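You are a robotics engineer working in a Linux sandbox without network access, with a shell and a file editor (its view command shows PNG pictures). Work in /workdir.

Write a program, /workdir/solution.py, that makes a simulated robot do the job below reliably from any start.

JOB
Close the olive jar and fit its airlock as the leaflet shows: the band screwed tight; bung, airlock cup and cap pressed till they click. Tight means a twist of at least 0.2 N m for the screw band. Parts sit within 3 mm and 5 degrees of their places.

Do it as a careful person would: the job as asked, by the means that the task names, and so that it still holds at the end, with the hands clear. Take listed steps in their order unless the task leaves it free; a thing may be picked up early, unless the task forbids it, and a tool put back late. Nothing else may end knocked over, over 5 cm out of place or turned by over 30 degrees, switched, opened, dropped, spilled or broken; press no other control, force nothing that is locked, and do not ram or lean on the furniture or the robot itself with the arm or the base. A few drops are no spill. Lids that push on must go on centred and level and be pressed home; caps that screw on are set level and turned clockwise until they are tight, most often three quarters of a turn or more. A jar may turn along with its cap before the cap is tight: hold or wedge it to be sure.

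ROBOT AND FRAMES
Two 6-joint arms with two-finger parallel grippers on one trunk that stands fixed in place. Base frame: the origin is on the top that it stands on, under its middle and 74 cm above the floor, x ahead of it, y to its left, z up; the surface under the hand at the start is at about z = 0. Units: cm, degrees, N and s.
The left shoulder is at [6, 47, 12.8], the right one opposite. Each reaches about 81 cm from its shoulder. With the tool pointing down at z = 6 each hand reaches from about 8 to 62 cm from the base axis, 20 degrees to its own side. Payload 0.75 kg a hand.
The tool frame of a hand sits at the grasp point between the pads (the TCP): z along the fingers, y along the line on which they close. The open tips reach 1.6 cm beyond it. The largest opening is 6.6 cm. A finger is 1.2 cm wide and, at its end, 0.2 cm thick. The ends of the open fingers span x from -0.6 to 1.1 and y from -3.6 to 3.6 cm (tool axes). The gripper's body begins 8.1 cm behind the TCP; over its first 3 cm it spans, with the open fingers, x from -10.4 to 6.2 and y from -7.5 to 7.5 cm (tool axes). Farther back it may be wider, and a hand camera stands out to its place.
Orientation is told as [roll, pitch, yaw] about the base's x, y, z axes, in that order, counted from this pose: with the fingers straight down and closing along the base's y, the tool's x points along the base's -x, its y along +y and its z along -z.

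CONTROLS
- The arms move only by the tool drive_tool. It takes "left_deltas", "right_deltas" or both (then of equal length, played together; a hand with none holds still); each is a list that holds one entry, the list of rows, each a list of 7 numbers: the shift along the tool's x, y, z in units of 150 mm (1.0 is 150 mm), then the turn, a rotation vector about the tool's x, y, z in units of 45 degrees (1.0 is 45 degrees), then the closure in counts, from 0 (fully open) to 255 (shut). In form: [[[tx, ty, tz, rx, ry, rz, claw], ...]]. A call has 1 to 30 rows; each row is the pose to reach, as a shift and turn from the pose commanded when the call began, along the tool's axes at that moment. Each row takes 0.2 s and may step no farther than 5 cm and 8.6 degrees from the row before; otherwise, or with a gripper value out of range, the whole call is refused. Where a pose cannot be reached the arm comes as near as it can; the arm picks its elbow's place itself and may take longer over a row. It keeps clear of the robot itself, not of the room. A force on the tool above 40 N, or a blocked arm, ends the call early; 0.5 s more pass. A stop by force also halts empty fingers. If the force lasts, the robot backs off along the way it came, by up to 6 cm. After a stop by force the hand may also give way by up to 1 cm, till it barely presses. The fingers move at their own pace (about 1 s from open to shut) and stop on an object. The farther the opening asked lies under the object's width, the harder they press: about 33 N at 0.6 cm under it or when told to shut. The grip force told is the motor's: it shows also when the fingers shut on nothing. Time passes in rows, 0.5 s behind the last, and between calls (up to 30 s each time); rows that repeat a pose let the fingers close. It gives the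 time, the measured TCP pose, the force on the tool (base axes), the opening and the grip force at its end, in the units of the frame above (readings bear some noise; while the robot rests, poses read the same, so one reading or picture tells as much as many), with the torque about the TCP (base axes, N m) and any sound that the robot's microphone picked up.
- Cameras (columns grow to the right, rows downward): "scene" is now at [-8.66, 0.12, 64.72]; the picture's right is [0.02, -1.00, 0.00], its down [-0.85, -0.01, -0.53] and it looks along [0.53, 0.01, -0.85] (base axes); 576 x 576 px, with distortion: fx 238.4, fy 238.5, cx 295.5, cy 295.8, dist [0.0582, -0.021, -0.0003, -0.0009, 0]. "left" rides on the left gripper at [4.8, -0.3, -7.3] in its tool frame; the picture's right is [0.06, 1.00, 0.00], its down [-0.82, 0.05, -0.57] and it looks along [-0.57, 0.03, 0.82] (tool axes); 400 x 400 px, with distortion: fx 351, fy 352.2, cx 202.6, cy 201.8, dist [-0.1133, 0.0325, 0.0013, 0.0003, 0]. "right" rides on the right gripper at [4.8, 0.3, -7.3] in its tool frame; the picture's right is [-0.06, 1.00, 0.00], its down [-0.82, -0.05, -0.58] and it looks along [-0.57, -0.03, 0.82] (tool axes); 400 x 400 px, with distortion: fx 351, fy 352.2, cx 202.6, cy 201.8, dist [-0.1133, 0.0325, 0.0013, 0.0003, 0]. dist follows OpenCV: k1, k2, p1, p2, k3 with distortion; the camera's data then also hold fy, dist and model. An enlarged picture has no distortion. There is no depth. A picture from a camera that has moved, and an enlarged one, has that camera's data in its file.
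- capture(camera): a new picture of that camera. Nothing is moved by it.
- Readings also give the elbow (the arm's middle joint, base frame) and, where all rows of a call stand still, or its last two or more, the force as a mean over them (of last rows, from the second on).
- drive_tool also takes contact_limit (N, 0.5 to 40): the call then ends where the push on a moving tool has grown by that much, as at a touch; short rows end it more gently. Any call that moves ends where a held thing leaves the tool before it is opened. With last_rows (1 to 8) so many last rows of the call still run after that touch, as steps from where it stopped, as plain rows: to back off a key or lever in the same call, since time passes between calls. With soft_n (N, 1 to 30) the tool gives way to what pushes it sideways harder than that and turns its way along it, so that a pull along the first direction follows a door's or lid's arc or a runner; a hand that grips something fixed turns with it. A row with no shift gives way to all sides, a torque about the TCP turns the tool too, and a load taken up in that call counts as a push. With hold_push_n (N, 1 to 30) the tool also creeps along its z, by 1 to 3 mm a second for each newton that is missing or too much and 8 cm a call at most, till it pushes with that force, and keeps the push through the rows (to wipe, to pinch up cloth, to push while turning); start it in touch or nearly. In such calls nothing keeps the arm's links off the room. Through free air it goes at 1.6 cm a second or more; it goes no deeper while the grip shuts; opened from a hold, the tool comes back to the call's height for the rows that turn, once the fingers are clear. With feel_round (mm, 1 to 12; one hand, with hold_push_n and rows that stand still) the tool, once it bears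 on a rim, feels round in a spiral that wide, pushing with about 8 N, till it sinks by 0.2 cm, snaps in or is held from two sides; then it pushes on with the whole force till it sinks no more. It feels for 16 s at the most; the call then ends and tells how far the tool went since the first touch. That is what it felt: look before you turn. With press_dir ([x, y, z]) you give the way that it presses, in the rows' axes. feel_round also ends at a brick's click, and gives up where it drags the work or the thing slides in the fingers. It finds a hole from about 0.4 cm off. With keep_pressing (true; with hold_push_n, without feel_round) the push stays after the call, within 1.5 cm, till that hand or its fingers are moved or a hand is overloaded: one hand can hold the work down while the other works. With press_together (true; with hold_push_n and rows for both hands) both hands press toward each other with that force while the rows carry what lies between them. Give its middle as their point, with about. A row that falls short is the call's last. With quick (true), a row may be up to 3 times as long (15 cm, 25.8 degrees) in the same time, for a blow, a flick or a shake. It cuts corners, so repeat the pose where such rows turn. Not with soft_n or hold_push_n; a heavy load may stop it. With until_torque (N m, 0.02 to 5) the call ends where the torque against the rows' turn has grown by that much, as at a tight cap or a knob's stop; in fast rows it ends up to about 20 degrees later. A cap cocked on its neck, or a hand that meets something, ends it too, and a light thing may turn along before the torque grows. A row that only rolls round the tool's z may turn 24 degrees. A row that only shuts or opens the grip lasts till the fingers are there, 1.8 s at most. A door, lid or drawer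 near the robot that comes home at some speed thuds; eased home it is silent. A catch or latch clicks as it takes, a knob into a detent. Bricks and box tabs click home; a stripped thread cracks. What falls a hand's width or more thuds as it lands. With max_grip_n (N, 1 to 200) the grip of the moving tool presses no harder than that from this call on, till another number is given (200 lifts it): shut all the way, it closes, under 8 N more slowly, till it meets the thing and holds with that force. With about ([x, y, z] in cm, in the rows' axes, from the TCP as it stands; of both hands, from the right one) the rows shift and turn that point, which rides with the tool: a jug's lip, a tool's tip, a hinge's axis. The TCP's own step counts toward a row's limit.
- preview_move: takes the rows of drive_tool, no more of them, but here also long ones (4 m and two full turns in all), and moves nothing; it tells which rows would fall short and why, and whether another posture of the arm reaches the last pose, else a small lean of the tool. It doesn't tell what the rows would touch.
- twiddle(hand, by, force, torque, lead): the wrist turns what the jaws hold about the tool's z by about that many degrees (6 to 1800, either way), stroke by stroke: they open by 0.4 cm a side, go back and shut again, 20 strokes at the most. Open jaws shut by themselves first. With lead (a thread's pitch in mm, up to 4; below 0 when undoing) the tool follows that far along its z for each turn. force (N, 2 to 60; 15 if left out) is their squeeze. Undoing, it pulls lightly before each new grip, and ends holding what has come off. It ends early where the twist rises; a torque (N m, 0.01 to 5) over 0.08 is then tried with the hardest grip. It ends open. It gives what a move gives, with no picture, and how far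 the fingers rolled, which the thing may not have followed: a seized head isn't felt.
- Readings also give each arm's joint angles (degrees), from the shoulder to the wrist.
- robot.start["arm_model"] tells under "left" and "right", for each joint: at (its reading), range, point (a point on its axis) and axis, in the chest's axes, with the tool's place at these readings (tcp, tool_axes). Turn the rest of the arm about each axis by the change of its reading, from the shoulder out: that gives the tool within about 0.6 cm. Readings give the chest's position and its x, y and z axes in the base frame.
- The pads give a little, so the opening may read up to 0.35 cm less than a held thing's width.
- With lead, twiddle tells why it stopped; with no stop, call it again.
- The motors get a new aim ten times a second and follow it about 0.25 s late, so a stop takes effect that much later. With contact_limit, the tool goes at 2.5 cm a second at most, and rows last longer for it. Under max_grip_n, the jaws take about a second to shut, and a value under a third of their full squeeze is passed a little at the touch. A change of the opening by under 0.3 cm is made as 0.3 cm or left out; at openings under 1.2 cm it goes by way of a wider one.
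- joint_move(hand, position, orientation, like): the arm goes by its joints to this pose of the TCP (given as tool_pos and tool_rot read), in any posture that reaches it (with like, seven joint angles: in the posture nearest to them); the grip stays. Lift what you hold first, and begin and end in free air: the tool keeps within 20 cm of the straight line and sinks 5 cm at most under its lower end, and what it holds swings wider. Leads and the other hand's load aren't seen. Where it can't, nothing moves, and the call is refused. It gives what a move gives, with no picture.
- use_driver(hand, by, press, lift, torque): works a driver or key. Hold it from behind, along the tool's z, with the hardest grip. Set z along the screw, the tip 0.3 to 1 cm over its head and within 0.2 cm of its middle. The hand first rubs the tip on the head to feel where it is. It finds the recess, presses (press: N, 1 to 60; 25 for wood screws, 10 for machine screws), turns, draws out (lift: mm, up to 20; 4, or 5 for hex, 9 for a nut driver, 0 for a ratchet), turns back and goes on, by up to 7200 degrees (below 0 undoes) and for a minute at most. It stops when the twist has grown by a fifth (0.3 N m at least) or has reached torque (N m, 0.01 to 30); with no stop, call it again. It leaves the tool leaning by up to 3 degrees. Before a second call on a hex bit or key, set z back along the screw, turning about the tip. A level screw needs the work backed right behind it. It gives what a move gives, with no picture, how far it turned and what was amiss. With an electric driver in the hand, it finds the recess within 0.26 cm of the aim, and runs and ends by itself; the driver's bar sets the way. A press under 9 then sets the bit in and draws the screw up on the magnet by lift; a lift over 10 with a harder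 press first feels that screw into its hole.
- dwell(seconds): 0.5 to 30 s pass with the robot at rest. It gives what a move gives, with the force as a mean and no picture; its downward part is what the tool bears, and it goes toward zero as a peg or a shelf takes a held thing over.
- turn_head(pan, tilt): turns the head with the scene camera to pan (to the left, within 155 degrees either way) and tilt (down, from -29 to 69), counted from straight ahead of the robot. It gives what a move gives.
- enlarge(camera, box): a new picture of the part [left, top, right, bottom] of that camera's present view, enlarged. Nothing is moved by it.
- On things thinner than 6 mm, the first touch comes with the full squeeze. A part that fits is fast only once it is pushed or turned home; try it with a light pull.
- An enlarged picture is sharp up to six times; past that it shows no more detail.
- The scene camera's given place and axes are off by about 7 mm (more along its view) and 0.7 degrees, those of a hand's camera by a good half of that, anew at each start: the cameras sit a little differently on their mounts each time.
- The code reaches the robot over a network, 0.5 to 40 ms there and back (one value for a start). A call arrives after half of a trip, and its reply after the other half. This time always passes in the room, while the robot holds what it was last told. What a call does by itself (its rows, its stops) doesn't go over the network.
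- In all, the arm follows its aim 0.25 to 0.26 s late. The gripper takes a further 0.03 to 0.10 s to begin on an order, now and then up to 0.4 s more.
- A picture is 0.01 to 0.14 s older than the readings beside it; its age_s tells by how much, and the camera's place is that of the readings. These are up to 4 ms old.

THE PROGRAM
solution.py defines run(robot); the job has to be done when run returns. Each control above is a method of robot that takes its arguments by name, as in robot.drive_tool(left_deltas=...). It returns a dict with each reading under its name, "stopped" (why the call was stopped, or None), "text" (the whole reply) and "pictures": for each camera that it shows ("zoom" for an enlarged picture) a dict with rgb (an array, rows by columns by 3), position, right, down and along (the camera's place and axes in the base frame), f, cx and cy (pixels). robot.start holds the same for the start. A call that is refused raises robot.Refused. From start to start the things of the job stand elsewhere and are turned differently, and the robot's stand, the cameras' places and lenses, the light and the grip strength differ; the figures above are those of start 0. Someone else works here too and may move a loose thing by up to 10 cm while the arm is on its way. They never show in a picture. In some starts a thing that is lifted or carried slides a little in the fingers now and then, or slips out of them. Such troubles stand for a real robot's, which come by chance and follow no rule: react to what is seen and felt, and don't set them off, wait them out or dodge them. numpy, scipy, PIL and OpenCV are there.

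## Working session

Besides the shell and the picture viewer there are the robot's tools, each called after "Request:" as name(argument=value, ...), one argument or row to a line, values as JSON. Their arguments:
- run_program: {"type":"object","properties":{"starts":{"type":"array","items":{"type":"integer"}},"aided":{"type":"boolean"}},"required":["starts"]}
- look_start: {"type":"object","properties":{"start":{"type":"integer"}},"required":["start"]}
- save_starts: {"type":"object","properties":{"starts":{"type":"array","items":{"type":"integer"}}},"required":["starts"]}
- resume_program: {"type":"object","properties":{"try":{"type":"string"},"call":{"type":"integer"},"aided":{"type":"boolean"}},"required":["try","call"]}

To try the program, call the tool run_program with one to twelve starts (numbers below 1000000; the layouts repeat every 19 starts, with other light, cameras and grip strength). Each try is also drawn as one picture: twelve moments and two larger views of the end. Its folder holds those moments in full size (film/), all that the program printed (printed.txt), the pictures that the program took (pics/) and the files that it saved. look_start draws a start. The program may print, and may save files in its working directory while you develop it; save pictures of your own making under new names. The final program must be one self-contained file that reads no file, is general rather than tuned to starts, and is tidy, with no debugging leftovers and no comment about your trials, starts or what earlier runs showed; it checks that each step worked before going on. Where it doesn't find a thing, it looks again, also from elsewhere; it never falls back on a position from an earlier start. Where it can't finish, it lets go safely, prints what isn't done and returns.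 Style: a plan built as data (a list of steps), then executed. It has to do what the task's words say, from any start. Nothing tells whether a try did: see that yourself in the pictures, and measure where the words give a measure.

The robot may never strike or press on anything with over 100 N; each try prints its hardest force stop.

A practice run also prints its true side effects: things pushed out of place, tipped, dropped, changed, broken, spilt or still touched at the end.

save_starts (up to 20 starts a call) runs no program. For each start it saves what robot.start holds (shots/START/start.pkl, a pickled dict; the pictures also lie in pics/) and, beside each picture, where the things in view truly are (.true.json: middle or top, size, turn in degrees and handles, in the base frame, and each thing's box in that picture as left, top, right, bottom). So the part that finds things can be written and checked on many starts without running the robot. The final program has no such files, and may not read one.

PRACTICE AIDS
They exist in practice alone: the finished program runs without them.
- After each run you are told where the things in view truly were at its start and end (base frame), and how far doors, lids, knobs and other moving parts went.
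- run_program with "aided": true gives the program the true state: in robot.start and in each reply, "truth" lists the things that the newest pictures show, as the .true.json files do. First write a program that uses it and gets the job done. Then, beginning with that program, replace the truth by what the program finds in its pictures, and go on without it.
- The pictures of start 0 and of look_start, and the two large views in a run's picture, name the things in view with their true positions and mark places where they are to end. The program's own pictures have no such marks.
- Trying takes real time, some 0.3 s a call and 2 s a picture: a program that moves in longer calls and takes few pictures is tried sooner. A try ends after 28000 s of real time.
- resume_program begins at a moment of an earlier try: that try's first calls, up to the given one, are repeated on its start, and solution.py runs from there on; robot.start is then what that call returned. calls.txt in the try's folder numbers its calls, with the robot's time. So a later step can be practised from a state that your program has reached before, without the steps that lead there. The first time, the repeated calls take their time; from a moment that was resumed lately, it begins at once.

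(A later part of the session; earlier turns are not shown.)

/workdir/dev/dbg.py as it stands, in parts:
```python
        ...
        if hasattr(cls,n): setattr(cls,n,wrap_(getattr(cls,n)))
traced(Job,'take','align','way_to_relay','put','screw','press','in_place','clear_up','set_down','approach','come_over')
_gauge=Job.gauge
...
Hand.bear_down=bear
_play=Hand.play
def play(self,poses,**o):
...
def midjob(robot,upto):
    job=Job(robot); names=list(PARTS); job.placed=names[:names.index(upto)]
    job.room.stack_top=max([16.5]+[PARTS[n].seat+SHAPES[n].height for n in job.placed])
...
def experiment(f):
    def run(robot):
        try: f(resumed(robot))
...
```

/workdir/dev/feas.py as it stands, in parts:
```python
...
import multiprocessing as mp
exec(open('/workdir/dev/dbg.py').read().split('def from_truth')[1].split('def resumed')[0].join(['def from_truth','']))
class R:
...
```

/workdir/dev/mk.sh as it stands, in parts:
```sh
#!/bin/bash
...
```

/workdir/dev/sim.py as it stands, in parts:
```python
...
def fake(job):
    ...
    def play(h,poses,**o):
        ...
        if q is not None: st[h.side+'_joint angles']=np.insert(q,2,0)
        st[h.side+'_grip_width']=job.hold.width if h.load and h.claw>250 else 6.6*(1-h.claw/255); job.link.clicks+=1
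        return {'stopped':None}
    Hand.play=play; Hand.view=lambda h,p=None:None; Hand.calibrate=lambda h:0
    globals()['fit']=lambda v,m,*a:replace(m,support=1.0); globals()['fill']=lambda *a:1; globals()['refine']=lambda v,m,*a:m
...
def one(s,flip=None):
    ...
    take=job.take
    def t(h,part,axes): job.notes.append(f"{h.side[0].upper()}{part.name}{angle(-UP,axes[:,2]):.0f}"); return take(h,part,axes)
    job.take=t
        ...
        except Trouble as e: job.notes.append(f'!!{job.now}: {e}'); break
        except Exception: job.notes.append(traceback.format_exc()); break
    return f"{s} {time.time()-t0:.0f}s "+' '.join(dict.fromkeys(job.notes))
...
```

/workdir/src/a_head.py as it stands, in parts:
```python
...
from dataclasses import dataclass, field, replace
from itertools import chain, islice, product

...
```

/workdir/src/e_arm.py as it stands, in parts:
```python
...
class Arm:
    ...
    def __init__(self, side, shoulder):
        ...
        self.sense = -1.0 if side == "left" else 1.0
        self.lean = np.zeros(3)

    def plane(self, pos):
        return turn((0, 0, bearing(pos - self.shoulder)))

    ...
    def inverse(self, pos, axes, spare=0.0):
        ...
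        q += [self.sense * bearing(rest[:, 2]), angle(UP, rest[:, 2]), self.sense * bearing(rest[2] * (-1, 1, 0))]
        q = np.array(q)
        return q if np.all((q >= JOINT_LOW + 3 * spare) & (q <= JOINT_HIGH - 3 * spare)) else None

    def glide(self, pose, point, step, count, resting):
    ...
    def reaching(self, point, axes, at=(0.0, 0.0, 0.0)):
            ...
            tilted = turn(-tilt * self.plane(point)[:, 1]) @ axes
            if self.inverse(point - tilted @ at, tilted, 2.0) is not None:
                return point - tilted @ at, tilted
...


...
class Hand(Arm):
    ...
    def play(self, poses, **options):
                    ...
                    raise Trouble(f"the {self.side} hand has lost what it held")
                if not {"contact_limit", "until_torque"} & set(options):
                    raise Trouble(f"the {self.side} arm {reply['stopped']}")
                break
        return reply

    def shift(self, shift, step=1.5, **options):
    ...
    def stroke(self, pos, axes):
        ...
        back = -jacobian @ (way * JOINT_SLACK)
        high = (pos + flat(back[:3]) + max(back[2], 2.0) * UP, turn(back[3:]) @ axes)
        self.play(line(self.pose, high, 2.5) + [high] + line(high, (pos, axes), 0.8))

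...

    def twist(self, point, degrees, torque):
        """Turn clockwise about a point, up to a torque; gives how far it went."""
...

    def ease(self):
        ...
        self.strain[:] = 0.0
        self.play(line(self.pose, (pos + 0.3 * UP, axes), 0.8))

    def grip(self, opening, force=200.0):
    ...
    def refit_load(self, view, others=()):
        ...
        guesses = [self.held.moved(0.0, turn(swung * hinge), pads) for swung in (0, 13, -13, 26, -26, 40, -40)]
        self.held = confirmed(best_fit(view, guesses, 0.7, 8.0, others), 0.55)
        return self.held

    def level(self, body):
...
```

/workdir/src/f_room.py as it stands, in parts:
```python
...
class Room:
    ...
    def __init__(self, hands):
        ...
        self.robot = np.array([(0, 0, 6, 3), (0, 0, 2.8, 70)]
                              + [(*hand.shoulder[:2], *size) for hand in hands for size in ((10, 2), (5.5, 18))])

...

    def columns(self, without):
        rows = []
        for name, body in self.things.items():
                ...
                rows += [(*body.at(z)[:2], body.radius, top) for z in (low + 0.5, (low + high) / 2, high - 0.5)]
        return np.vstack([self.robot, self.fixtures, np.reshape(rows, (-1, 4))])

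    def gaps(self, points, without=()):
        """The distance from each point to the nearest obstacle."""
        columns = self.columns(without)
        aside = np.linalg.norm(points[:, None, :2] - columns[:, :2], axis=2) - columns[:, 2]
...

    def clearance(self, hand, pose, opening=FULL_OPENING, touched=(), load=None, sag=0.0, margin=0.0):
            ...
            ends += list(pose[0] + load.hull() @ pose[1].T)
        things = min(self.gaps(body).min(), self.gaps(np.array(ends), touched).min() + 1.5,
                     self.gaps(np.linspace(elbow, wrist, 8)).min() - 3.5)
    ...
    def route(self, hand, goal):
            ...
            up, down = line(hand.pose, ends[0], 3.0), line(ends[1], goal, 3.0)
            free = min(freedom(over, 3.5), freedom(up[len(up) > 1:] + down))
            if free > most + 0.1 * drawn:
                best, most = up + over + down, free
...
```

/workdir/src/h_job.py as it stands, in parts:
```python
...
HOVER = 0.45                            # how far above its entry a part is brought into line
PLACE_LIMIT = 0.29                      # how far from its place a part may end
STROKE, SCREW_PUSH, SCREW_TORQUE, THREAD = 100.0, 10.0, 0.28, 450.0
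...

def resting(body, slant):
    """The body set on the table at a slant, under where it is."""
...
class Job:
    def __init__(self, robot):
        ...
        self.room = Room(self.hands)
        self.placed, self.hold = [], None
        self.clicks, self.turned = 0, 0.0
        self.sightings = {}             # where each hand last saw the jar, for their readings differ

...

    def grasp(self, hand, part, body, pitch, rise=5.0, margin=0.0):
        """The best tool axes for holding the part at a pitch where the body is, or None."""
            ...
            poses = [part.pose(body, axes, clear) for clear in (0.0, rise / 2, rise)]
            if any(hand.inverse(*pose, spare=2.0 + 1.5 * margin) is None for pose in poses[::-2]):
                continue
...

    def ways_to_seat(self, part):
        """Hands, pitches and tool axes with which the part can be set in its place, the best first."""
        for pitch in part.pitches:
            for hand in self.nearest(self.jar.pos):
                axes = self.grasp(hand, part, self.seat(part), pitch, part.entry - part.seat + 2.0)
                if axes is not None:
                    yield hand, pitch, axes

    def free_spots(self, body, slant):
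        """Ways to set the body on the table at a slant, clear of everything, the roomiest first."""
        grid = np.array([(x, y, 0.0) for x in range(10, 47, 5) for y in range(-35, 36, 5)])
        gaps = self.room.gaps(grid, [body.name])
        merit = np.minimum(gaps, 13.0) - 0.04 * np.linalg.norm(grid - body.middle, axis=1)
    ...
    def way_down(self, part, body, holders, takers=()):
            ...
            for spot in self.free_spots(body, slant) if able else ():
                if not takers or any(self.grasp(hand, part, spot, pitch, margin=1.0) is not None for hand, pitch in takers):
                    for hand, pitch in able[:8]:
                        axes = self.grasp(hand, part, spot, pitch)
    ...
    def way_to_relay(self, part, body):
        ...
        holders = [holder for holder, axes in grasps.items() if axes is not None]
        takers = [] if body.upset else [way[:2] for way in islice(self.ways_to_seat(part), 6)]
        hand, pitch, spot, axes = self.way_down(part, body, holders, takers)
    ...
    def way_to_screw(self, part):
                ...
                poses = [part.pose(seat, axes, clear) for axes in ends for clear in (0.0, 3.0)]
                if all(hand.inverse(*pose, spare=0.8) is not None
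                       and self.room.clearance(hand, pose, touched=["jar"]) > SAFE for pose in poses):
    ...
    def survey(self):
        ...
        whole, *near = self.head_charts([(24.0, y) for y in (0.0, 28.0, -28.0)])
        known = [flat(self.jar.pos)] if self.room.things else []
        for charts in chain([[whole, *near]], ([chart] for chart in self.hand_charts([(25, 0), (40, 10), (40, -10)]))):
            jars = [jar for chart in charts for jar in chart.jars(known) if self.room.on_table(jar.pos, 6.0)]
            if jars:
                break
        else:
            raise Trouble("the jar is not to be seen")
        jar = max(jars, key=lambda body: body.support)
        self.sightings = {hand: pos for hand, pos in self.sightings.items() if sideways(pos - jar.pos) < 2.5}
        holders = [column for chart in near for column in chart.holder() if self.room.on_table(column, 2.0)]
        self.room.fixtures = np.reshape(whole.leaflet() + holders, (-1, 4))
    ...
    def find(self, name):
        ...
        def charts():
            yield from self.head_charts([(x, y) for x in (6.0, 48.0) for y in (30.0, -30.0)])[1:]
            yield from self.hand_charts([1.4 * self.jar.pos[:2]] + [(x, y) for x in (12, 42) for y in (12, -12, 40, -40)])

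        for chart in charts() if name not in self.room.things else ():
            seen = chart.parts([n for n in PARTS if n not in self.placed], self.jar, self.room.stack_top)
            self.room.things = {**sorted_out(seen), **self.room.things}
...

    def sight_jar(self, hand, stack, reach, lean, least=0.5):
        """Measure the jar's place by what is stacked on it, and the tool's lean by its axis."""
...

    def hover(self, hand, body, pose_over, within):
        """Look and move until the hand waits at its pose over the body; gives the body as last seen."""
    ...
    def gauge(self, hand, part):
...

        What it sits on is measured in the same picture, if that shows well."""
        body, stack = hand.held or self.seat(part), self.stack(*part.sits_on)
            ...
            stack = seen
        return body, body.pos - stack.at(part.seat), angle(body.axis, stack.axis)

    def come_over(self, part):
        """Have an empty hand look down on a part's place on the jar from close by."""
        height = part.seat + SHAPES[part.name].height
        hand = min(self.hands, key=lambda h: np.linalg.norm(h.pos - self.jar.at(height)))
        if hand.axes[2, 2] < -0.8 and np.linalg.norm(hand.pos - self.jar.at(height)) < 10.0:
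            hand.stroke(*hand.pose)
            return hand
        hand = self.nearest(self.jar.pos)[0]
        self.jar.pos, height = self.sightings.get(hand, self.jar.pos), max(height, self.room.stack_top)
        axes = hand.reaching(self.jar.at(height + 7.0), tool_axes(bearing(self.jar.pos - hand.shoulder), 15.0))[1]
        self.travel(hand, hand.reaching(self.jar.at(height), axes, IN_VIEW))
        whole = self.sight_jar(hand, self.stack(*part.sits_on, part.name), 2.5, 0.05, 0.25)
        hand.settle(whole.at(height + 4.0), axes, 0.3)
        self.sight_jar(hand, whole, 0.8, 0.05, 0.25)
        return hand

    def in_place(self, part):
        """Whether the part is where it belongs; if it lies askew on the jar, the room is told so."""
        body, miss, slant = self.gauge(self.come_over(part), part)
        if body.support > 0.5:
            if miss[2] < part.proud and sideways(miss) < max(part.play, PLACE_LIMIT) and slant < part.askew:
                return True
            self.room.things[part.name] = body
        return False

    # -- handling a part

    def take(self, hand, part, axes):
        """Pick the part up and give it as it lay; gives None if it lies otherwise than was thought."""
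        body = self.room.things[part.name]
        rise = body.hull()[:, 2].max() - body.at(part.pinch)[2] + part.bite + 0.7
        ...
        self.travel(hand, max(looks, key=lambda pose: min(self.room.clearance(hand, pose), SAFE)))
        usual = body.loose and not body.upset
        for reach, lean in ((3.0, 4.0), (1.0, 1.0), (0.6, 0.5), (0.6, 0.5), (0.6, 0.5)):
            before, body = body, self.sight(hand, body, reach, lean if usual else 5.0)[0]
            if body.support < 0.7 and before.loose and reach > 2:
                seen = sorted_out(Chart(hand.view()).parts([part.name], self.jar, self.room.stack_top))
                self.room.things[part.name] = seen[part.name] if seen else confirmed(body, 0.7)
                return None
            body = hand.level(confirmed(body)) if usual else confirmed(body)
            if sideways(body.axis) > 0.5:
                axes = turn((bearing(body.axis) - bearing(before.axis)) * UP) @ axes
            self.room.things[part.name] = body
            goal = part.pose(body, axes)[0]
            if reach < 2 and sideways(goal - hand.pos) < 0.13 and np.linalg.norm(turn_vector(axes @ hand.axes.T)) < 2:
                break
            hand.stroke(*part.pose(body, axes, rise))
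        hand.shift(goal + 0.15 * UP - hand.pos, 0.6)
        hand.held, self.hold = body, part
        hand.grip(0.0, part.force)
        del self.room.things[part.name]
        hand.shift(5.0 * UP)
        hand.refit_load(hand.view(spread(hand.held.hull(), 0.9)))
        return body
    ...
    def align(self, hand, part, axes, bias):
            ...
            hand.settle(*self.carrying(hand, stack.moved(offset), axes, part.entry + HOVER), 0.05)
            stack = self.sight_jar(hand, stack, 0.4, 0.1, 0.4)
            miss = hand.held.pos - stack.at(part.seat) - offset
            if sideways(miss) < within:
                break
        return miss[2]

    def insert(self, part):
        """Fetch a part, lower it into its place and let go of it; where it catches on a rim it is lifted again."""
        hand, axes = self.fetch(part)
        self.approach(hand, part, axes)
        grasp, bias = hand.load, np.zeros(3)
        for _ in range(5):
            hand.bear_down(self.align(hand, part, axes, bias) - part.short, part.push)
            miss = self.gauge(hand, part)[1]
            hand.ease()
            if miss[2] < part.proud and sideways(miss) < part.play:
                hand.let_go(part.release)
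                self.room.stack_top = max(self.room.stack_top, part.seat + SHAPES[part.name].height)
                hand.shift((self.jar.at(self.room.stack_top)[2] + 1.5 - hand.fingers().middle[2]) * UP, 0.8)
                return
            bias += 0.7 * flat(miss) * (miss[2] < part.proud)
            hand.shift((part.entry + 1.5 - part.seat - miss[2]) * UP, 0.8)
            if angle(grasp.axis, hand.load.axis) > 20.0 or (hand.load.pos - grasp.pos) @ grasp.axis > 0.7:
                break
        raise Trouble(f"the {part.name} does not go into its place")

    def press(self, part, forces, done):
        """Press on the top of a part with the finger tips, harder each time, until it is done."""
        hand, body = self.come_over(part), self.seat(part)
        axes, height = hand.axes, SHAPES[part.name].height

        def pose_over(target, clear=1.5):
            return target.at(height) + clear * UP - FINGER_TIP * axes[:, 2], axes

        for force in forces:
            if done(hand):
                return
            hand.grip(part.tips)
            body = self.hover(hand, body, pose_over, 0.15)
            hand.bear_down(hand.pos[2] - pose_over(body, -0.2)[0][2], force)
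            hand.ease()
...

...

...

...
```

```bash
cd /workdir/dev; cat > /tmp/e.py <<'E'
from ed import sub
sub('src/e_arm.py',
'''        self.lean = np.zeros(3)

    def plane''','''        self.lean = np.zeros(3)
        self.caution = 0.0              # more room that plans leave it, once it has fallen short of a pose

    def plane''',
'''        q = np.array(q)
        return q if np.all((q >= JOINT_LOW + 3 * spare) & (q <= JOINT_HIGH - 3 * spare)) else None
''','''        q, margin = np.array(q), min(3 * spare, 7.0)
        return q if np.all((q >= JOINT_LOW + margin) & (q <= JOINT_HIGH - margin)) else None

    def drawn_in(self, pos, axes, spare):
        """The pose, shifted level towards the shoulder if it is not in reach with so many cm to spare."""
        reach = pos - HAND_LENGTH * axes[:, 2] - self.shoulder
        most = np.sqrt(max((WRIST_REACH - spare) ** 2 - reach[2] ** 2, 0.0))
        return pos - max(sideways(reach) - most, 0.0) * unit(flat(reach)), axes
''',
'''            if self.inverse(point - tilted @ at, tilted, 2.0) is not None:''',
'''            if self.inverse(point - tilted @ at, tilted, 2.5) is not None:''',
'''                if not {"contact_limit", "until_torque"} & set(options):
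                    raise Trouble(f"the {self.side} arm {reply['stopped']}")
                break
        return reply
''','''                if not {"contact_limit", "until_torque", "feel_round"} & set(options):
                    raise Trouble(f"the {self.side} arm {reply['stopped']}")
                break
            if "out of reach" in reply["text"]:
                self.caution = min(self.caution + 1.0, 3.0)
                raise Trouble(f"the {self.side} arm has fallen short of its goal")
        return reply
''',
'''        high = (pos + flat(back[:3]) + max(back[2], 2.0) * UP, turn(back[3:]) @ axes)
''','''        high = self.drawn_in(pos + flat(back[:3]) + max(back[2], 2.0) * UP, turn(back[3:]) @ axes, 1.5)
''',
'''    def twist(self''','''    def feel(self, width):
        """Push down lightly and feel round in a spiral of so many mm until the tool sinks."""
        self.play([self.pose] * 2, hold_push_n=5.0, feel_round=width, press_dir=(-UP @ self.read_axes).tolist())

    def twist(self''',
'''        self.play(line(self.pose, (pos + 0.3 * UP, axes), 0.8))
''','''        self.play(line(self.pose, self.drawn_in(pos + 0.3 * UP, axes, 1.0), 0.8))

    def retreat(self):
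        """Get clear of whatever the hand is at; an elbow that has swung through is bent back."""
        self.ease()
        if not self.load:
            self.let_go(0.6)
        self.play(line(self.pose, self.drawn_in(self.pos + 4.0 * (self.pos[2] < 31.0) * UP, self.axes, 2.5), 1.5))
        pos, axes = self.drawn_in(self.pos + UP, self.axes, 5.0)
        usual = self.inverse(pos, axes)
        if self.joints[ELBOW] < JOINT_LOW[ELBOW] and usual is not None:
            angles = Rotation.from_matrix(self.lean_at(pos).T @ axes @ TOOL_DOWN).as_euler("xyz", degrees=True)
            self.link.call("joint_move", hand=self.side, position=pos.tolist(), orientation=angles.tolist(),
                           like=np.insert(usual, 2, 0.0).tolist())
''',
'''        self.held = confirmed(best_fit(view, guesses, 0.7, 8.0, others), 0.55)
        return self.held
''','''        body = best_fit(view, guesses, 0.7, 8.0, others)
        if np.linalg.norm(body.middle - self.held.middle) > 2.5:
            raise Trouble(f"the {body.name} is not in the {self.side} hand")
        self.held = confirmed(body, 0.35 if fill(view, body, others) > 0.8 else 0.55)
        return self.held
''')
sub('src/f_room.py',
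'''for size in ((10, 2), (5.5, 18))])''','''for size in ((10, 2), (8, 20))])''',
'''    def columns(self, without):
''','''    def columns(self, without, caution):
''',
'''        return np.vstack([self.robot, self.fixtures,''','''        return np.vstack([self.robot + (0, 0, caution, 0), self.fixtures,''',
'''    def gaps(self, points, without=()):
        """The distance from each point to the nearest obstacle."""
        columns = self.columns(without)''','''    def gaps(self, points, without=(), caution=0.0):
        """The distance from each point to the nearest obstacle."""
        columns = self.columns(without, caution)''',
'''        things = min(self.gaps(body).min(), self''','''        things = min(self.gaps(body, (), hand.caution).min(), self''',
'''            free = min(freedom(over, 3.5), freedom(up[len(up) > 1:] + down))
''','''            rising = freedom(up)
            free = min(freedom(over, 3.5), freedom(down), SAFE if rising > freedom([hand.pose]) - 0.3 else rising)
''')
E
PYTHONPATH=. python3 /tmp/e.py
cat > ../src/g_plan.py <<'E'


# ---------------------------------------------------------------- the plan

@dataclass(frozen=True)
class Part:
    """How a part is held and where it belongs."""
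    name: str
    seat: float                 # height of its foot above the jar's when it is home
    entry: float                # the same where it first meets what lies below
    sits_on: tuple              # what the camera aims by; it goes into or over the last of them
    pinch: float                # where the pads take it, above its foot
    width: float                # how wide it is there
    upset: tuple                # pinch and width when it has fallen over
    force: float                # the grip
    push: float = 0.0           # the push with which it is set in
    feel: float = 0.0           # how many mm wide the hand feels round if it catches on a rim
    short: float = 0.0          # how far above its seat the hand stops
    proud: float = 0.4          # how high it may still stand when it is let go
    play: float = 0.4           # how far off the axis it may be then
    astray: float = 0.45        # how far off the axis it may be once it is let go
    askew: float = 8.0          # how far from upright it may be then
    release: float = 1.0        # how far the fingers open to let it go
    tips: float = 0.0           # the opening with which the finger tips press on its top
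    aside: float = 0.0          # the pinch's distance from its axis
    bite: float = 0.4           # how far the finger tips pass the pinch
    past: tuple = (0.5, 3.3, 11.0)      # where in the tool's frame the camera sees the jar's top past it
    look: tuple = (1.6, 0.0)            # how far above its entry and how far back it waits for a close look
    pitches: tuple = (15, 20, 25, 30, 10, 5, 0)     # angles between its axis and the tool, the best first

    @property
    def top(self):
        return self.seat + SHAPES[self.name].height

    def suiting(self, body):
        """The hold for the way the body lies."""
        return replace(self, pinch=self.upset[0], width=self.upset[1], force=8.0) if body.upset else self

    def pose(self, body, axes, clear=0.0):
        """The TCP's pose for holding the body, raised by clear."""
        pinch = body.at(self.pinch) + self.aside * axes[:, 1]
        return pinch - (FINGER_TIP - self.bite) * axes[:, 2] + clear * UP, axes


PARTS = {part.name: part for part in (
    Part("weight", 13.08, 16.5, ("jar",), 1.9, 1.8, (0.45, 4.2), 30.0,
         proud=0.6, play=0.2, astray=0.28, askew=5.0, release=0.6, pitches=(5, 10, 15, 0, 20, 25)),
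    Part("seal", 15.9, 16.5, ("jar",), 0.75, 0.7, (0.2, 0.7), 8.0,
         push=6.0, proud=1.0, play=0.45, askew=12.0, release=0.8, tips=4.2, aside=2.24),
    Part("lid", 16.1, 16.7, ("seal",), 1.65, 2.58, (0.69, 5.2), 30.0,
         push=4.0, feel=2.0, play=0.3, askew=3.5),
    Part("band", 15.27, 16.9, ("seal", "lid"), 0.85, 6.0, (0.45, 6.0), 30.0,
         feel=3.0, short=0.65, proud=1.05, play=0.3, askew=5.0, past=(-3.0, 0.0, 6.5),
         pitches=(5, 0, 10, -10, -15, -20, 15, 20, 25)),
    Part("bung", 17.1, 18.3, ("band", "lid"), 1.9, 2.8, (1.7, 2.8), 30.0,
         feel=4.0, short=0.55, proud=0.85, askew=12.0, tips=1.7),
    Part("cup", 17.9, 19.7, ("bung",), 2.45, 3.6, (2.6, 3.6), 15.0,
         short=0.1, proud=1.2, release=1.5, tips=3.15, bite=0.8, past=(-1.0, 4.5, 11.0), look=(0.6, 2.0),
         pitches=(55, 60)),
    Part("float", 20.35, 24.9, ("bung", "cup"), 3.1, 2.2, (2.0, 2.2), 8.0,
         short=2.15, proud=2.8, play=0.13, astray=0.8, release=0.4),
    Part("cap", 23.98, 24.9, ("bung", "cup"), 0.8, 4.18, (0.3, 4.18), 8.0,
         push=3.0, proud=0.7, tips=2.5),
)}
ORDER = list(PARTS)

PLAN = [
    ("put", "weight"),
    ("put", "seal"), ("flatten", "seal"),
    ("put", "lid"),
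    ("put", "band"), ("screw", "band"),
    ("put", "bung"), ("click", "bung"),
    ("put", "cup"), ("click", "cup"),
    ("put", "float"), ("centre", "float"),
    ("put", "cap"), ("click", "cap"),
]
E
cat > /tmp/e.py <<'E'
from ed import sub
s=open('/workdir/src/h_job.py').read()
def between(a,b): i=s.index(a); return s[i:s.index(b,i)]
sub('src/h_job.py',
'''PLACE_LIMIT = 0.29 ''','''PLACE_LIMIT = 0.27 ''',
'''        self.placed, self.hold = [], None
        self.clicks, self.turned = 0, 0.0
''','''        self.hold = None                # how the part in hand is held
        self.clicks = {}                # for each part brought to the jar: the clicks that had been heard till then
        self.descents, self.turned = 0, 0.0
''',
'''pitch, rise=5.0, margin=0.0):''','''pitch, rise=5.0, spare=3.0, margin=0.0):''',
'''spare=2.0 + 1.5 * margin) is None''','''spare + hand.caution) is None''',
between('    def ways_to_seat','    def free_spots'),
'''    def ways_to_seat(self, part):
        """Hands, pitches and tool axes with which the part can be set in its place, the best first.

        Ways that stretch an arm count only where there are no others."""
        for spare in (4.0, 3.0, 2.0, 1.0, 0.0):
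            ways = [(hand, pitch, self.grasp(hand, part, self.seat(part), pitch, part.entry - part.seat + 2.0, spare))
                    for pitch in part.pitches for hand in self.nearest(self.jar.pos)]
            if ways := [way for way in ways if way[2] is not None]:
                return ways
        raise Trouble(f"no hand can reach the place of the {part.name}")

''',
'''                if not takers or any(self.grasp(hand, part, spot, pitch, margin=1.0) is not None for hand, pitch in takers):
''','''                grasps = (self.grasp(hand, part, spot, pitch, spare=4.5, margin=1.0) for hand, pitch in takers)
                if not takers or any(axes is not None for axes in grasps):
''',
'''[way[:2] for way in islice(self.ways_to_seat(part), 6)]''','''[way[:2] for way in self.ways_to_seat(part)[:6]]''',
'''hand.inverse(*pose, spare=0.8) is not None''','''hand.inverse(*pose, 0.8 + hand.caution / 2) is not None''',
between('''        known = [flat''','''        jar = max('''),
'''        known = [flat(self.jar.pos)] if self.room.things else []
        nearby = [place + far * heading(a) for place in known for far in (4.5, 9.0) for a in range(0, 360, 40)]
        from_above = (([chart], known) for chart in self.hand_charts([(25, 0), (40, 10), (40, -10)]))
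        for charts, places in chain([([whole, *near], known), ([whole], nearby)], from_above):
            jars = [jar for chart in charts for jar in chart.jars(places) if self.room.on_table(jar.pos, 6.0)]
            if jars:
                break
        else:
            raise Trouble("the jar is not to be seen")
''',
'''            yield from self.hand_charts([1.4 * self.jar.pos[:2]] + [(x, y) for x in (12, 42) for y in (12, -12, 40, -40)])
''','''            yield from self.hand_charts([1.4 * self.jar.pos[:2], *product((12, 42), (12, -12, 40, -40))])
''',
'''[n for n in PARTS if n not in self.placed]''','''ORDER[ORDER.index(name):]''',
between('    def sight_jar','    def hover'),
'''    def note_jar(self, hand, stack):
        """Take the jar's place from a sighting of what is stacked on it, and the tool's lean from its axis."""
        self.jar.pos = self.sightings[hand] = hand.level(stack).pos
        return replace(stack, pos=self.jar.pos, axis=UP)

    def recognise(self, hand, body):
        """A part as a first close look shows it, which may be elsewhere or the other way round than was thought."""
        seen, view = self.sight(hand, body, 3.0, 4.0 if body.loose and not body.upset else 5.0)
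        if sideways(seen.axis) > 0.5:
            hinge = unit(np.cross(UP, seen.axis))
            guesses = [seen.moved(0.0, turn(about * UP) @ turn(dip * hinge)) for about in (0, 180) for dip in (0, 7, -7)]
            seen = max((fit(view, guess, 2.5, 0.7, 4.0) for guess in guesses),
                       key=lambda found: found.support + 3.0 * fill(view, found))
        if seen.support < 0.75 and body.loose:
            charted = Chart(hand.view()).parts([body.name], self.jar, self.room.stack_top)
            seen = max([seen] + [self.sight(hand, other, 1.5, 4.0)[0] for other in charted],
                       key=lambda found: found.support)
        return confirmed(seen, 0.55)

''',
'''        return body, body.pos - stack.at(part.seat), angle(body.axis, stack.axis)
''','''        miss, ray = body.pos - stack.at(part.seat), body.middle - view.eye
        return body, miss - ray * min(miss[2], 0.0) / min(ray[2], -1.0), angle(body.axis, stack.axis)
''',
'''        What it sits on is measured in the same picture, if that shows well."""''',
'''        What it sits on is measured in the same picture, if that shows well.  A part that seems to be under its
        seat is nearer to the camera than it seems."""''',
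between('    def come_over','    # -- handling a part'),
'''    def come_over(self, part):
        """Have an empty hand look down on a part's place on the jar from close by."""
        hand = min(self.hands, key=lambda near: np.linalg.norm(near.pos - self.jar.at(part.top)))
        if hand.axes[2, 2] < -0.8 and np.linalg.norm(hand.pos - self.jar.at(part.top)) < 10.0:
            hand.stroke(*hand.pose)
            return hand
        hand = self.nearest(self.jar.pos)[0]
        self.jar.pos, height = self.sightings.get(hand, self.jar.pos), max(part.top, self.room.stack_top)
        axes = hand.reaching(self.jar.at(height + 8.0), tool_axes(bearing(self.jar.pos - hand.shoulder), 15.0))[1]
        self.travel(hand, hand.reaching(self.jar.at(height), axes, IN_VIEW))
        for reach in (2.5, 0.8):
            seen, view = self.sight(hand, self.stack(*part.sits_on, part.name), reach, 0.05)
            if seen.support < 0.6:
                bare = fit(view, self.stack(*part.sits_on), reach, 1.0, 0.05)
                seen = bare if bare.support > seen.support + 0.15 else seen
            self.note_jar(hand, confirmed(seen, 0.25))
            if reach > 1.0:
                hand.settle(self.jar.at(height + 4.0), axes, 0.3)
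        return hand

    def in_place(self, part):
        """Whether the part is where it belongs; if it lies askew on the jar, the room is told so."""
        body, miss, slant = self.gauge(self.come_over(part), part)
        if body.support > 0.5:
            if miss[2] < part.proud and sideways(miss) < part.astray and slant < part.askew:
                return True
            self.room.things.setdefault(part.name, body)
        return False

''',
between('''        usual = body.loose and not body.upset
''','''        del self.room.things[part.name]'''),
'''        usual = body.loose and not body.upset
        for reach in (None, 1.0, 0.6, 0.6, 0.6):
            before = body
            body = self.sight(hand, body, reach, reach if usual else 5.0)[0] if reach else self.recognise(hand, body)
            if angle(body.axis, before.axis) > 25.0 or sideways(body.middle - before.middle) > 3.0:
                rest = min(SHAPES[part.name].rests, key=lambda slant: abs(slant - body.slant))
                self.room.things[part.name] = resting(body, rest) if body.loose else body
                return None
            self.room.things[part.name] = body = hand.level(confirmed(body)) if usual else confirmed(body)
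            if sideways(body.axis) > 0.5:
                axes = turn((bearing(body.axis) - bearing(before.axis)) * UP) @ axes
            goal = part.pose(body, axes)[0]
            if reach and sideways(goal - hand.pos) < 0.13 and np.linalg.norm(turn_vector(axes @ hand.axes.T)) < 2.0:
                break
            hand.stroke(*part.pose(body, axes, rise))
        hand.shift(goal + 0.15 * UP - hand.pos, 0.6)
        hand.grip(0.0, part.force)
        if hand.opening < 0.5 * part.width:
            raise Trouble(f"the fingers have missed the {part.name}")
        hand.held, self.hold = body, part
''',
'''            stack = self.sight_jar(hand, stack, 0.4, 0.1, 0.4)
            miss = hand.held.pos - stack.at(part.seat) - offset
            if sideways(miss) < within:
                break
        return miss[2]
''','''            stack = self.note_jar(hand, confirmed(self.sight(hand, stack, 0.4, 0.1)[0], 0.4))
            miss = hand.held.pos - stack.at(part.seat) - offset
            if sideways(miss) < within:
                break
        if sideways(miss) > 0.5:
            raise Trouble(f"the {part.name} does not come into line with its place")
        return miss[2]
''',
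between('    def insert','    def screw'),
'''    def insert(self, part):
        """Fetch a part, lower it into its place and let go of it; where it catches on a rim it is lifted again."""
        hand, axes = self.fetch(part)
        self.clicks[part.name] = self.link.clicks
        self.room.stack_top = stack_height(ORDER[:ORDER.index(part.name)])
        self.approach(hand, part, axes)
        grasp, bias, dither = hand.load, np.zeros(3), np.zeros(3)
        for _ in range(6):
            self.descents += 1
            hand.bear_down(self.align(hand, part, axes, bias + dither) - part.short, part.push)
            miss = self.gauge(hand, part)[1]
            hand.ease()
            if miss[2] > part.proud and part.feel:
                hand.feel(part.feel)
                miss = self.gauge(hand, part)[1]
            if miss[2] < part.proud and sideways(miss) < part.play:
                hand.let_go(part.release)
                self.room.stack_top = max(self.room.stack_top, part.top)
                hand.shift((self.jar.at(self.room.stack_top)[2] + 1.5 - hand.fingers().middle[2]) * UP, 0.8)
                return
            if miss[2] < part.proud:
                bias += 0.7 * flat(miss)
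            else:
                dither = 0.09 * heading(137.5 * self.descents)
            hand.shift((part.entry + 1.5 - part.seat - miss[2]) * UP, 0.8)
            if angle(grasp.axis, hand.load.axis) > 20.0 or (hand.load.pos - grasp.pos) @ grasp.axis > 0.7:
                break
        raise Trouble(f"the {part.name} does not go into its place")

    def press(self, hand, part, body, force, aside=None, drag=None):
        """Press on the top of a part with the finger tips, or with them shut beside its axis, and drag it along."""
        axes, height = hand.axes, SHAPES[part.name].height

        def pose_over(target, clear=1.5):
            spot = target.at(height) + (0.0 if aside is None else turn(swing(UP, target.axis)) @ aside)
            return spot + clear * UP - FINGER_TIP * axes[:, 2], axes

        hand.grip(part.tips if aside is None else 0.0)
        body = self.hover(hand, body, pose_over, 0.15)
        hand.bear_down(hand.pos[2] - pose_over(body, -0.2)[0][2], force)
        if drag is not None:
            hand.shift(drag, 0.1)
        hand.ease()
        hand.shift(2.0 * UP, 0.8)
        if aside is not None:
            hand.grip(part.tips)
        hand.stroke(*pose_over(body, 2.5))
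        return body

    # -- the steps of the plan

    def put(self, part):
        """Set a part in its place, unless it is there."""
        if part.name not in self.clicks or part.name in self.room.things or not self.in_place(part):
            self.turned = 0.0
            self.insert(part)
            if not self.in_place(part):
                raise Trouble(f"the {part.name} does not lie in its place")

    def flatten(self, part):
        """Press a part down, then again where it stands high; where it rides on the rim it is dragged off it."""
        hand = self.come_over(part)
        self.press(hand, part, self.seat(part), 12.0)
        for force in (8.0, 10.0, 12.0, 14.0, None):
            body, _, slant = self.gauge(hand, part)
            if confirmed(body) and slant < (1.5 if force else 3.0):
                return
            if force:
                low = unit(flat(body.axis))
                self.press(hand, part, body, force, -part.aside * low, 0.05 * force * low if slant > 4.5 else None)
        self.room.things[part.name] = body
        self.insert(part)
        raise Trouble(f"the {part.name} had to be set in anew")

    def centre(self, part):
        """Drag a part that hangs off the axis towards it."""
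        hand = self.come_over(part)
        for _ in range(5):
            body, miss, _ = self.gauge(hand, part)
            if confirmed(body) and sideways(miss) < PLACE_LIMIT:
                return
            self.press(hand, part, body, 2.0, drag=-flat(miss))
        raise Trouble(f"the {part.name} hangs off the axis")

    def click(self, part):
        """Press a part, harder each time, until its click is heard."""
        forces, body = [8.0, 12.0, 16.0, 19.0, 22.0, 25.0], self.seat(part)
        hand = self.link.clicks == self.clicks[part.name] and self.come_over(part)
        while self.link.clicks == self.clicks[part.name]:
            if not forces:
                raise Trouble(f"the {part.name} does not click")
            body = self.press(hand, part, body, forces.pop(0))

''',
s[s.index('    def clear_up'):s.index('def run(robot)')],
'''    def withdraw(self):
        """Get the hands clear and empty."""
        for hand in self.hands:
            if not hand.parked and self.room.things:
                hand.retreat()
            if hand.load:
                pitch = round(np.degrees(np.arctan2(-hand.load.axis[0], -hand.load.axis[2])))
                self.set_down(hand, self.hold, *self.way_down(self.hold, hand.held, [(hand, pitch)])[2:])

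    def start_afresh(self, plan, step):
        """Chart the table anew; gives the step that puts the part now due, or an earlier one that has come off."""
        self.withdraw()
        self.survey()
        for hand in self.hands:
            if not hand.calibrated:
                hand.calibrate()
        due = ORDER.index(plan[step][1])
        while due and ORDER[due - 1] in self.room.things and not self.in_place(PARTS[ORDER[due - 1]]):
            due -= 1
        return plan.index(("put", ORDER[due]))

    def execute(self, plan):
        """Work through the steps, starting afresh after each trouble; gives those that are not done."""
        step = 0
        for _ in range(TROUBLES):
            try:
                step = self.start_afresh(plan, step)
                for action, name in plan[step:]:
                    getattr(self, action)(PARTS[name])
                    step += 1
                break
            except Trouble as trouble:
                print(f"{' '.join(plan[step])}: {trouble}")
        for _ in range(4):
            try:
                self.withdraw()
                for hand in self.hands:
                    self.park(hand)
                break
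            except Trouble as trouble:
                print(f"withdrawing: {trouble}")
        return plan[step:]


''',
'''def resting(body, slant):''','''def stack_height(names):
    """How high the jar stands with those parts on it."""
    return max([SHAPES["jar"].height] + [PARTS[name].top for name in names])


def resting(body, slant):''',
)
sub('src/a_head.py','chain, islice, product','chain, product')
sub('dev/dbg.py',"'clear_up',","'start_afresh','centre','flatten','click',",
"job.placed=names[:names.index(upto)]","job.placed=names[:names.index(upto)]; job.clicks={n:-1 for n in job.placed}",
"_play=Hand.play","""_feel=Hand.feel
def feel(self,w):
    p=self.pos; _feel(self,w); pr(f'FEEL {w} went',self.pos-p)
Hand.feel=feel
_play=Hand.play""")
E
PYTHONPATH=. python3 /tmp/e.py; sed -i 's/job.hold.width if h.load and h.claw>250 else/job.width if h.claw>250 else/; s/def t(h,part,axes): /def t(h,part,axes): job.width=part.width; /' sim.py; time OMP_NUM_THREADS=1 python3 sim.py
```

```text
0 2s Rweight15 Traceback (most recent call last):
  File "/workdir/dev/sim.py", line 35, in one
    try: getattr(job,a)(PARTS[n])
         ~~~~~~~~~~~~~~^^^^^^^^^^
  File "/workdir/src/h_job.py", line 451, in put
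    self.insert(part)
    ~~~~~~~~~~~^^^^^^
  File "/workdir/src/h_job.py", line 406, in insert
    miss = self.gauge(hand, part)[1]
           ~~~~~~~~~~^^^^^^^^^^^^
  File "/workdir/src/h_job.py", line 252, in gauge
    miss, ray = body.pos - stack.at(part.seat), body.middle - view.eye
                                                              ^^^^^^^^
AttributeError: 'NoneType' object has no attribute 'eye'

1 4s Lweight15 Traceback (most recent call last):
  File "/workdir/dev/sim.py", line 35, in one
    try: getattr(job,a)(PARTS[n])
         ~~~~~~~~~~~~~~^^^^^^^^^^
  File "/workdir/src/h_job.py", line 451, in put
    self.insert(part)
    ~~~~~~~~~~~^^^^^^
  File "/workdir/src/h_job.py", line 406, in insert
    miss = self.gauge(hand, part)[1]
           ~~~~~~~~~~^^^^^^^^^^^^
  File "/workdir/src/h_job.py", line 252, in gauge
    miss, ray = body.pos - stack.at(part.seat), body.middle - view.eye
                                                              ^^^^^^^^
AttributeError: 'NoneType' object has no attribute 'eye'

2 3s Rweight5 Traceback (most recent call last):
  File "/workdir/dev/sim.py", line 35, in one
    try: getattr(job,a)(PARTS[n])
         ~~~~~~~~~~~~~~^^^^^^^^^^
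  File "/workdir/src/h_job.py", line 451, in put
    self.insert(part)
    ~~~~~~~~~~~^^^^^^
  File "/workdir/src/h_job.py", line 406, in insert
    miss = self.gauge(hand, part)[1]
           ~~~~~~~~~~^^^^^^^^^^^^
  File "/workdir/src/h_job.py", line 252, in gauge
    miss, ray = body.pos - stack.at(part.seat), body.middle - view.eye
                                                              ^^^^^^^^
AttributeError: 'NoneType' object has no attribute 'eye'

3 2s Lweight10 Traceback (most recent call last):
  File "/workdir/dev/sim.py", line 35, in one
    try: getattr(job,a)(PARTS[n])
         ~~~~~~~~~~~~~~^^^^^^^^^^
  File "/workdir/src/h_job.py", line 451, in put
    self.insert(part)
    ~~~~~~~~~~~^^^^^^
  File "/workdir/src/h_job.py", line 406, in insert
    miss = self.gauge(hand, part)[1]
           ~~~~~~~~~~^^^^^^^^^^^^
  File "/workdir/src/h_job.py", line 252, in gauge
    miss, ray = body.pos - stack.at(part.seat), body.middle - view.eye
                                                              ^^^^^^^^
AttributeError: 'NoneType' object has no attribute 'eye'

4 3s Lweight5 Traceback (most recent call last):
  File "/workdir/dev/sim.py", line 35, in one
    try: getattr(job,a)(PARTS[n])
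         ~~~~~~~~~~~~~~^^^^^^^^^^
  File "/workdir/src/h_job.py", line 451, in put
    self.insert(part)
    ~~~~~~~~~~~^^^^^^
  File "/workdir/src/h_job.py", line 406, in insert
    miss = self.gauge(hand, part)[1]
           ~~~~~~~~~~^^^^^^^^^^^^
  File "/workdir/src/h_job.py", line 252, in gauge
    miss, ray = body.pos - stack.at(part.seat), body.middle - view.eye
                                                              ^^^^^^^^
AttributeError: 'NoneType' object has no attribute 'eye'

5 4s Lweight5 Traceback (most recent call last):
  File "/workdir/dev/sim.py", line 35, in one
    try: getattr(job,a)(PARTS[n])
         ~~~~~~~~~~~~~~^^^^^^^^^^
  File "/workdir/src/h_job.py", line 451, in put
    self.insert(part)
    ~~~~~~~~~~~^^^^^^
  File "/workdir/src/h_job.py", line 406, in insert
    miss = self.gauge(hand, part)[1]
           ~~~~~~~~~~^^^^^^^^^^^^
  File "/workdir/src/h_job.py", line 252, in gauge
    miss, ray = body.pos - stack.at(part.seat), body.middle - view.eye
                                                              ^^^^^^^^
AttributeError: 'NoneType' object has no attribute 'eye'

6 3s Lweight5 Traceback (most recent call last):
  File "/workdir/dev/sim.py", line 35, in one
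    try: getattr(job,a)(PARTS[n])
         ~~~~~~~~~~~~~~^^^^^^^^^^
  File "/workdir/src/h_job.py", line 451, in put
    self.insert(part)
    ~~~~~~~~~~~^^^^^^
  File "/workdir/src/h_job.py", line 406, in insert
    miss = self.gauge(hand, part)[1]
           ~~~~~~~~~~^^^^^^^^^^^^
  File "/workdir/src/h_job.py", line 252, in gauge
    miss, ray = body.pos - stack.at(part.seat), body.middle - view.eye
                                                              ^^^^^^^^
AttributeError: 'NoneType' object has no attribute 'eye'

7 1s Lweight20 Traceback (most recent call last):
  File "/workdir/dev/sim.py", line 35, in one
    try: getattr(job,a)(PARTS[n])
         ~~~~~~~~~~~~~~^^^^^^^^^^
  File "/workdir/src/h_job.py", line 451, in put
    self.insert(part)
    ~~~~~~~~~~~^^^^^^
  File "/workdir/src/h_job.py", line 406, in insert
    miss = self.gauge(hand, part)[1]
           ~~~~~~~~~~^^^^^^^^^^^^
  File "/workdir/src/h_job.py", line 252, in gauge
    miss, ray = body.pos - stack.at(part.seat), body.middle - view.eye
                                                              ^^^^^^^^
AttributeError: 'NoneType' object has no attribute 'eye'

8 3s Rweight5 Traceback (most recent call last):
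  File "/workdir/dev/sim.py", line 35, in one
    try: getattr(job,a)(PARTS[n])
         ~~~~~~~~~~~~~~^^^^^^^^^^
  File "/workdir/src/h_job.py", line 451, in put
    self.insert(part)
    ~~~~~~~~~~~^^^^^^
  File "/workdir/src/h_job.py", line 406, in insert
    miss = self.gauge(hand, part)[1]
           ~~~~~~~~~~^^^^^^^^^^^^
  File "/workdir/src/h_job.py", line 252, in gauge
    miss, ray = body.pos - stack.at(part.seat), body.middle - view.eye
                                                              ^^^^^^^^
AttributeError: 'NoneType' object has no attribute 'eye'

9 3s Lweight5 Traceback (most recent call last):
  File "/workdir/dev/sim.py", line 35, in one
    try: getattr(job,a)(PARTS[n])
         ~~~~~~~~~~~~~~^^^^^^^^^^
  File "/workdir/src/h_job.py", line 451, in put
    self.insert(part)
    ~~~~~~~~~~~^^^^^^
  File "/workdir/src/h_job.py", line 406, in insert
    miss = self.gauge(hand, part)[1]
           ~~~~~~~~~~^^^^^^^^^^^^
  File "/workdir/src/h_job.py", line 252, in gauge
    miss, ray = body.pos - stack.at(part.seat), body.middle - view.eye
                                                              ^^^^^^^^
AttributeError: 'NoneType' object has no attribute 'eye'

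10 4s Lweight15 Traceback (most recent call last):
  File "/workdir/dev/sim.py", line 35, in one
    try: getattr(job,a)(PARTS[n])
         ~~~~~~~~~~~~~~^^^^^^^^^^
  File "/workdir/src/h_job.py", line 451, in put
    self.insert(part)
    ~~~~~~~~~~~^^^^^^
  File "/workdir/src/h_job.py", line 406, in insert
    miss = self.gauge(hand, part)[1]
           ~~~~~~~~~~^^^^^^^^^^^^
  File "/workdir/src/h_job.py", line 252, in gauge
    miss, ray = body.pos - stack.at(part.seat), body.middle - view.eye
                                                              ^^^^^^^^
AttributeError: 'NoneType' object has no attribute 'eye'

11 2s Rweight5 Traceback (most recent call last):
  File "/workdir/dev/sim.py", line 35, in one
    try: getattr(job,a)(PARTS[n])
         ~~~~~~~~~~~~~~^^^^^^^^^^
  File "/workdir/src/h_job.py", line 451, in put
    self.insert(part)
    ~~~~~~~~~~~^^^^^^
  File "/workdir/src/h_job.py", line 406, in insert
    miss = self.gauge(hand, part)[1]
           ~~~~~~~~~~^^^^^^^^^^^^
  File "/workdir/src/h_job.py", line 252, in gauge
    miss, ray = body.pos - stack.at(part.seat), body.middle - view.eye
                                                              ^^^^^^^^
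AttributeError: 'NoneType' object has no attribute 'eye'

12 4s Lweight20 Traceback (most recent call last):
  File "/workdir/dev/sim.py", line 35, in one
    try: getattr(job,a)(PARTS[n])
         ~~~~~~~~~~~~~~^^^^^^^^^^
  File "/workdir/src/h_job.py", line 451, in put
    self.insert(part)
    ~~~~~~~~~~~^^^^^^
  File "/workdir/src/h_job.py", line 406, in insert
    miss = self.gauge(hand, part)[1]
           ~~~~~~~~~~^^^^^^^^^^^^
  File "/workdir/src/h_job.py", line 252, in gauge
    miss, ray = body.pos - stack.at(part.seat), body.middle - view.eye
                                                              ^^^^^^^^
AttributeError: 'NoneType' object has no attribute 'eye'

13 1s Lweight20 Traceback (most recent call last):
  File "/workdir/dev/sim.py", line 35, in one
    try: getattr(job,a)(PARTS[n])
         ~~~~~~~~~~~~~~^^^^^^^^^^
  File "/workdir/src/h_job.py", line 451, in put
    self.insert(part)
    ~~~~~~~~~~~^^^^^^
  File "/workdir/src/h_job.py", line 406, in insert
    miss = self.gauge(hand, part)[1]
           ~~~~~~~~~~^^^^^^^^^^^^
  File "/workdir/src/h_job.py", line 252, in gauge
    miss, ray = body.pos - stack.at(part.seat), body.middle - view.eye
                                                              ^^^^^^^^
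AttributeError: 'NoneType' object has no attribute 'eye'

14 3s Lweight5 Traceback (most recent call last):
  File "/workdir/dev/sim.py", line 35, in one
    try: getattr(job,a)(PARTS[n])
         ~~~~~~~~~~~~~~^^^^^^^^^^
  File "/workdir/src/h_job.py", line 451, in put
    self.insert(part)
    ~~~~~~~~~~~^^^^^^
  File "/workdir/src/h_job.py", line 406, in insert
    miss = self.gauge(hand, part)[1]
           ~~~~~~~~~~^^^^^^^^^^^^
  File "/workdir/src/h_job.py", line 252, in gauge
    miss, ray = body.pos - stack.at(part.seat), body.middle - view.eye
                                                              ^^^^^^^^
AttributeError: 'NoneType' object has no attribute 'eye'

15 2s Rweight10 Traceback (most recent call last):
  File "/workdir/dev/sim.py", line 35, in one
    try: getattr(job,a)(PARTS[n])
         ~~~~~~~~~~~~~~^^^^^^^^^^
  File "/workdir/src/h_job.py", line 451, in put
    self.insert(part)
    ~~~~~~~~~~~^^^^^^
  File "/workdir/src/h_job.py", line 406, in insert
    miss = self.gauge(hand, part)[1]
           ~~~~~~~~~~^^^^^^^^^^^^
  File "/workdir/src/h_job.py", line 252, in gauge
    miss, ray = body.pos - stack.at(part.seat), body.middle - view.eye
                                                              ^^^^^^^^
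AttributeError: 'NoneType' object has no attribute 'eye'

16 5s Lweight5 tight1.1@put weight Traceback (most recent call last):
  File "/workdir/dev/sim.py", line 35, in one
    try: getattr(job,a)(PARTS[n])
         ~~~~~~~~~~~~~~^^^^^^^^^^
  File "/workdir/src/h_job.py", line 451, in put
    self.insert(part)
    ~~~~~~~~~~~^^^^^^
  File "/workdir/src/h_job.py", line 406, in insert
    miss = self.gauge(hand, part)[1]
           ~~~~~~~~~~^^^^^^^^^^^^
  File "/workdir/src/h_job.py", line 252, in gauge
    miss, ray = body.pos - stack.at(part.seat), body.middle - view.eye
                                                              ^^^^^^^^
AttributeError: 'NoneType' object has no attribute 'eye'

17 5s Lweight15 Traceback (most recent call last):
  File "/workdir/dev/sim.py", line 35, in one
    try: getattr(job,a)(PARTS[n])
         ~~~~~~~~~~~~~~^^^^^^^^^^
  File "/workdir/src/h_job.py", line 451, in put
    self.insert(part)
    ~~~~~~~~~~~^^^^^^
  File "/workdir/src/h_job.py", line 406, in insert
    miss = self.gauge(hand, part)[1]
           ~~~~~~~~~~^^^^^^^^^^^^
  File "/workdir/src/h_job.py", line 252, in gauge
    miss, ray = body.pos - stack.at(part.seat), body.middle - view.eye
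                                                              ^^^^^^^^
AttributeError: 'NoneType' object has no attribute 'eye'

18 4s Lweight20 Traceback (most recent call last):
  File "/workdir/dev/sim.py", line 35, in one
    try: getattr(job,a)(PARTS[n])
         ~~~~~~~~~~~~~~^^^^^^^^^^
  File "/workdir/src/h_job.py", line 451, in put
    self.insert(part)
    ~~~~~~~~~~~^^^^^^
  File "/workdir/src/h_job.py", line 406, in insert
    miss = self.gauge(hand, part)[1]
           ~~~~~~~~~~^^^^^^^^^^^^
  File "/workdir/src/h_job.py", line 252, in gauge
    miss, ray = body.pos - stack.at(part.seat), body.middle - view.eye
                                                              ^^^^^^^^
AttributeError: 'NoneType' object has no attribute 'eye'

real	0m31.754s
user	0m57.713s
sys	0m0.246s
```

```bash
cd /workdir/dev; sed -i 's/Hand.view=lambda h,p=None:None/Hand.view=lambda h,p=None:type("V",(),{"eye":h.pos+7*UP})/; s/job.notes.append(traceback.format_exc())/job.notes.append(traceback.format_exc()[-200:])/' sim.py; time OMP_NUM_THREADS=1 python3 sim.py | cut -c1-300
```

```text
0 11s Rweight15 Lseal20 Llid25 Lband25 Rbung20 Rcup35 Rfloat30 Rcap30
1 27s Lweight15 Lseal15 Llid15 Lband5 Lbung15 Rcup35 Rfloat0 Lfloat25 Rcap30 Lcap20
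2 19s Rweight5 Lseal20 Llid20 Lband20 Rbung15 Rcup35 tight1.0@put cup Rfloat25 Rcap25
3 14s Lweight10 Lseal15 Llid15 Lband10 Rbung20 Rcup0 Rcup35 Lfloat25 Rcap30
4 44s Lweight5 Lseal15 Rlid45 Rlid30 Lband5 Lbung15 Rcup35 Rfloat0 Lfloat25 Rcap0 Lcap20
5 28s Lweight5 Lseal15 Rlid20 Lband5 Rbung20 Rcup35 Rfloat10 Lfloat15 Rcap30
6 19s Lweight5 Lseal15 Llid15 Lband5 Lbung15 Rcup30 Rfloat30 Lcap25
7 28s Lweight20 Lseal20 Llid20 Lband20 Rbung20 Lbung25 Rcup35 Rfloat0 Lfloat30 Lcap30
8 26s Rweight5 Lseal25 Llid30 Lband0 Rband10 Rbung15 Rcup15 Lcup35 Rfloat15 Rcap15
9 28s Lweight5 Lseal15 Llid15 Lband5 Lbung20 Rcup0 Rcup35 Rfloat25 Lfloat25 Rcap0 Lcap20
10 23s Lweight15 Rseal15 Rlid15 Lband15 Rbung15 Rcup30 Rcup35 Rfloat15 Rcap15
11 22s Rweight5 Lseal25 Llid25 Lband25 Rband10 Rbung15 Rcup0 Rcup35 Rfloat15 Rcap15
12 21s Lweight20 Lseal20 Llid20 Lband20 Lbung25 Rcup30 Rfloat15 Rcap15
13 21s Lweight20 Lseal15 Llid20 Lband20 Rbung0 Lbung20 Lcup0 Lcup35 Rfloat0 Lfloat30 Rcap0 Lcap30
14 31s Lweight5 Lseal15 tight1.2@put seal Llid15 Lband5 Lbung20 Rcup15 Rcup35 Rfloat20 Lfloat15 Lcap25
15 16s Rweight10 Lseal20 Rlid15 Lband20 Lbung25 Rcup0 Rcup35 Rfloat25 Rcap20
16 30s Lweight5 tight1.1@put weight Lseal15 Llid20 Lband5 Lbung30 Rcup0 Rcup35 Rfloat15 Lfloat25 Rcap30
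17 30s Lweight15 Lseal15 Llid15 Lband10 Lbung15 Rcup35 Rfloat0 Lfloat25 Lcap15
18 22s Lweight20 Lseal15 Llid30 Lband5 Rbung30 Lcup35 Rfloat0 Lfloat25 Rcap0 Lcap20
real	4m1.466s
user	7m29.556s
sys	0m0.157s
```

```bash
cd /workdir/dev; cat > x_three.py <<'E'
@experiment
def run(robot):
    J=[t for t in robot.capture(camera='scene')['truth'] if t['name']=='olive jar'][0]['centre']
    if J[0]>38:
        job=Job(robot); h=job.hands[1]; h.claw=255.; h.load=Body((('bung',0.),),np.array([0,0,3.]),-UP)
        job.room.things={'jar':Body((('jar',0.),),flat(J))}; job.room.stack_top=18.3
        pr('J',h.joints,h.pos,h.inverse(*h.pose)); h.retreat(); pr('J',h.joints,h.pos,h.inverse(*h.pose))
        job.park(h); pr('J',h.joints,h.pos,h.inverse(*h.pose))
    elif J[1]<0:
        job=midjob(robot,'band'); job.put(PARTS['band'])
    else:
        job=midjob(robot,'lid'); job.flatten(PARTS['seal'])
E
./mk.sh x_three.py
```

```text
(no output)
```

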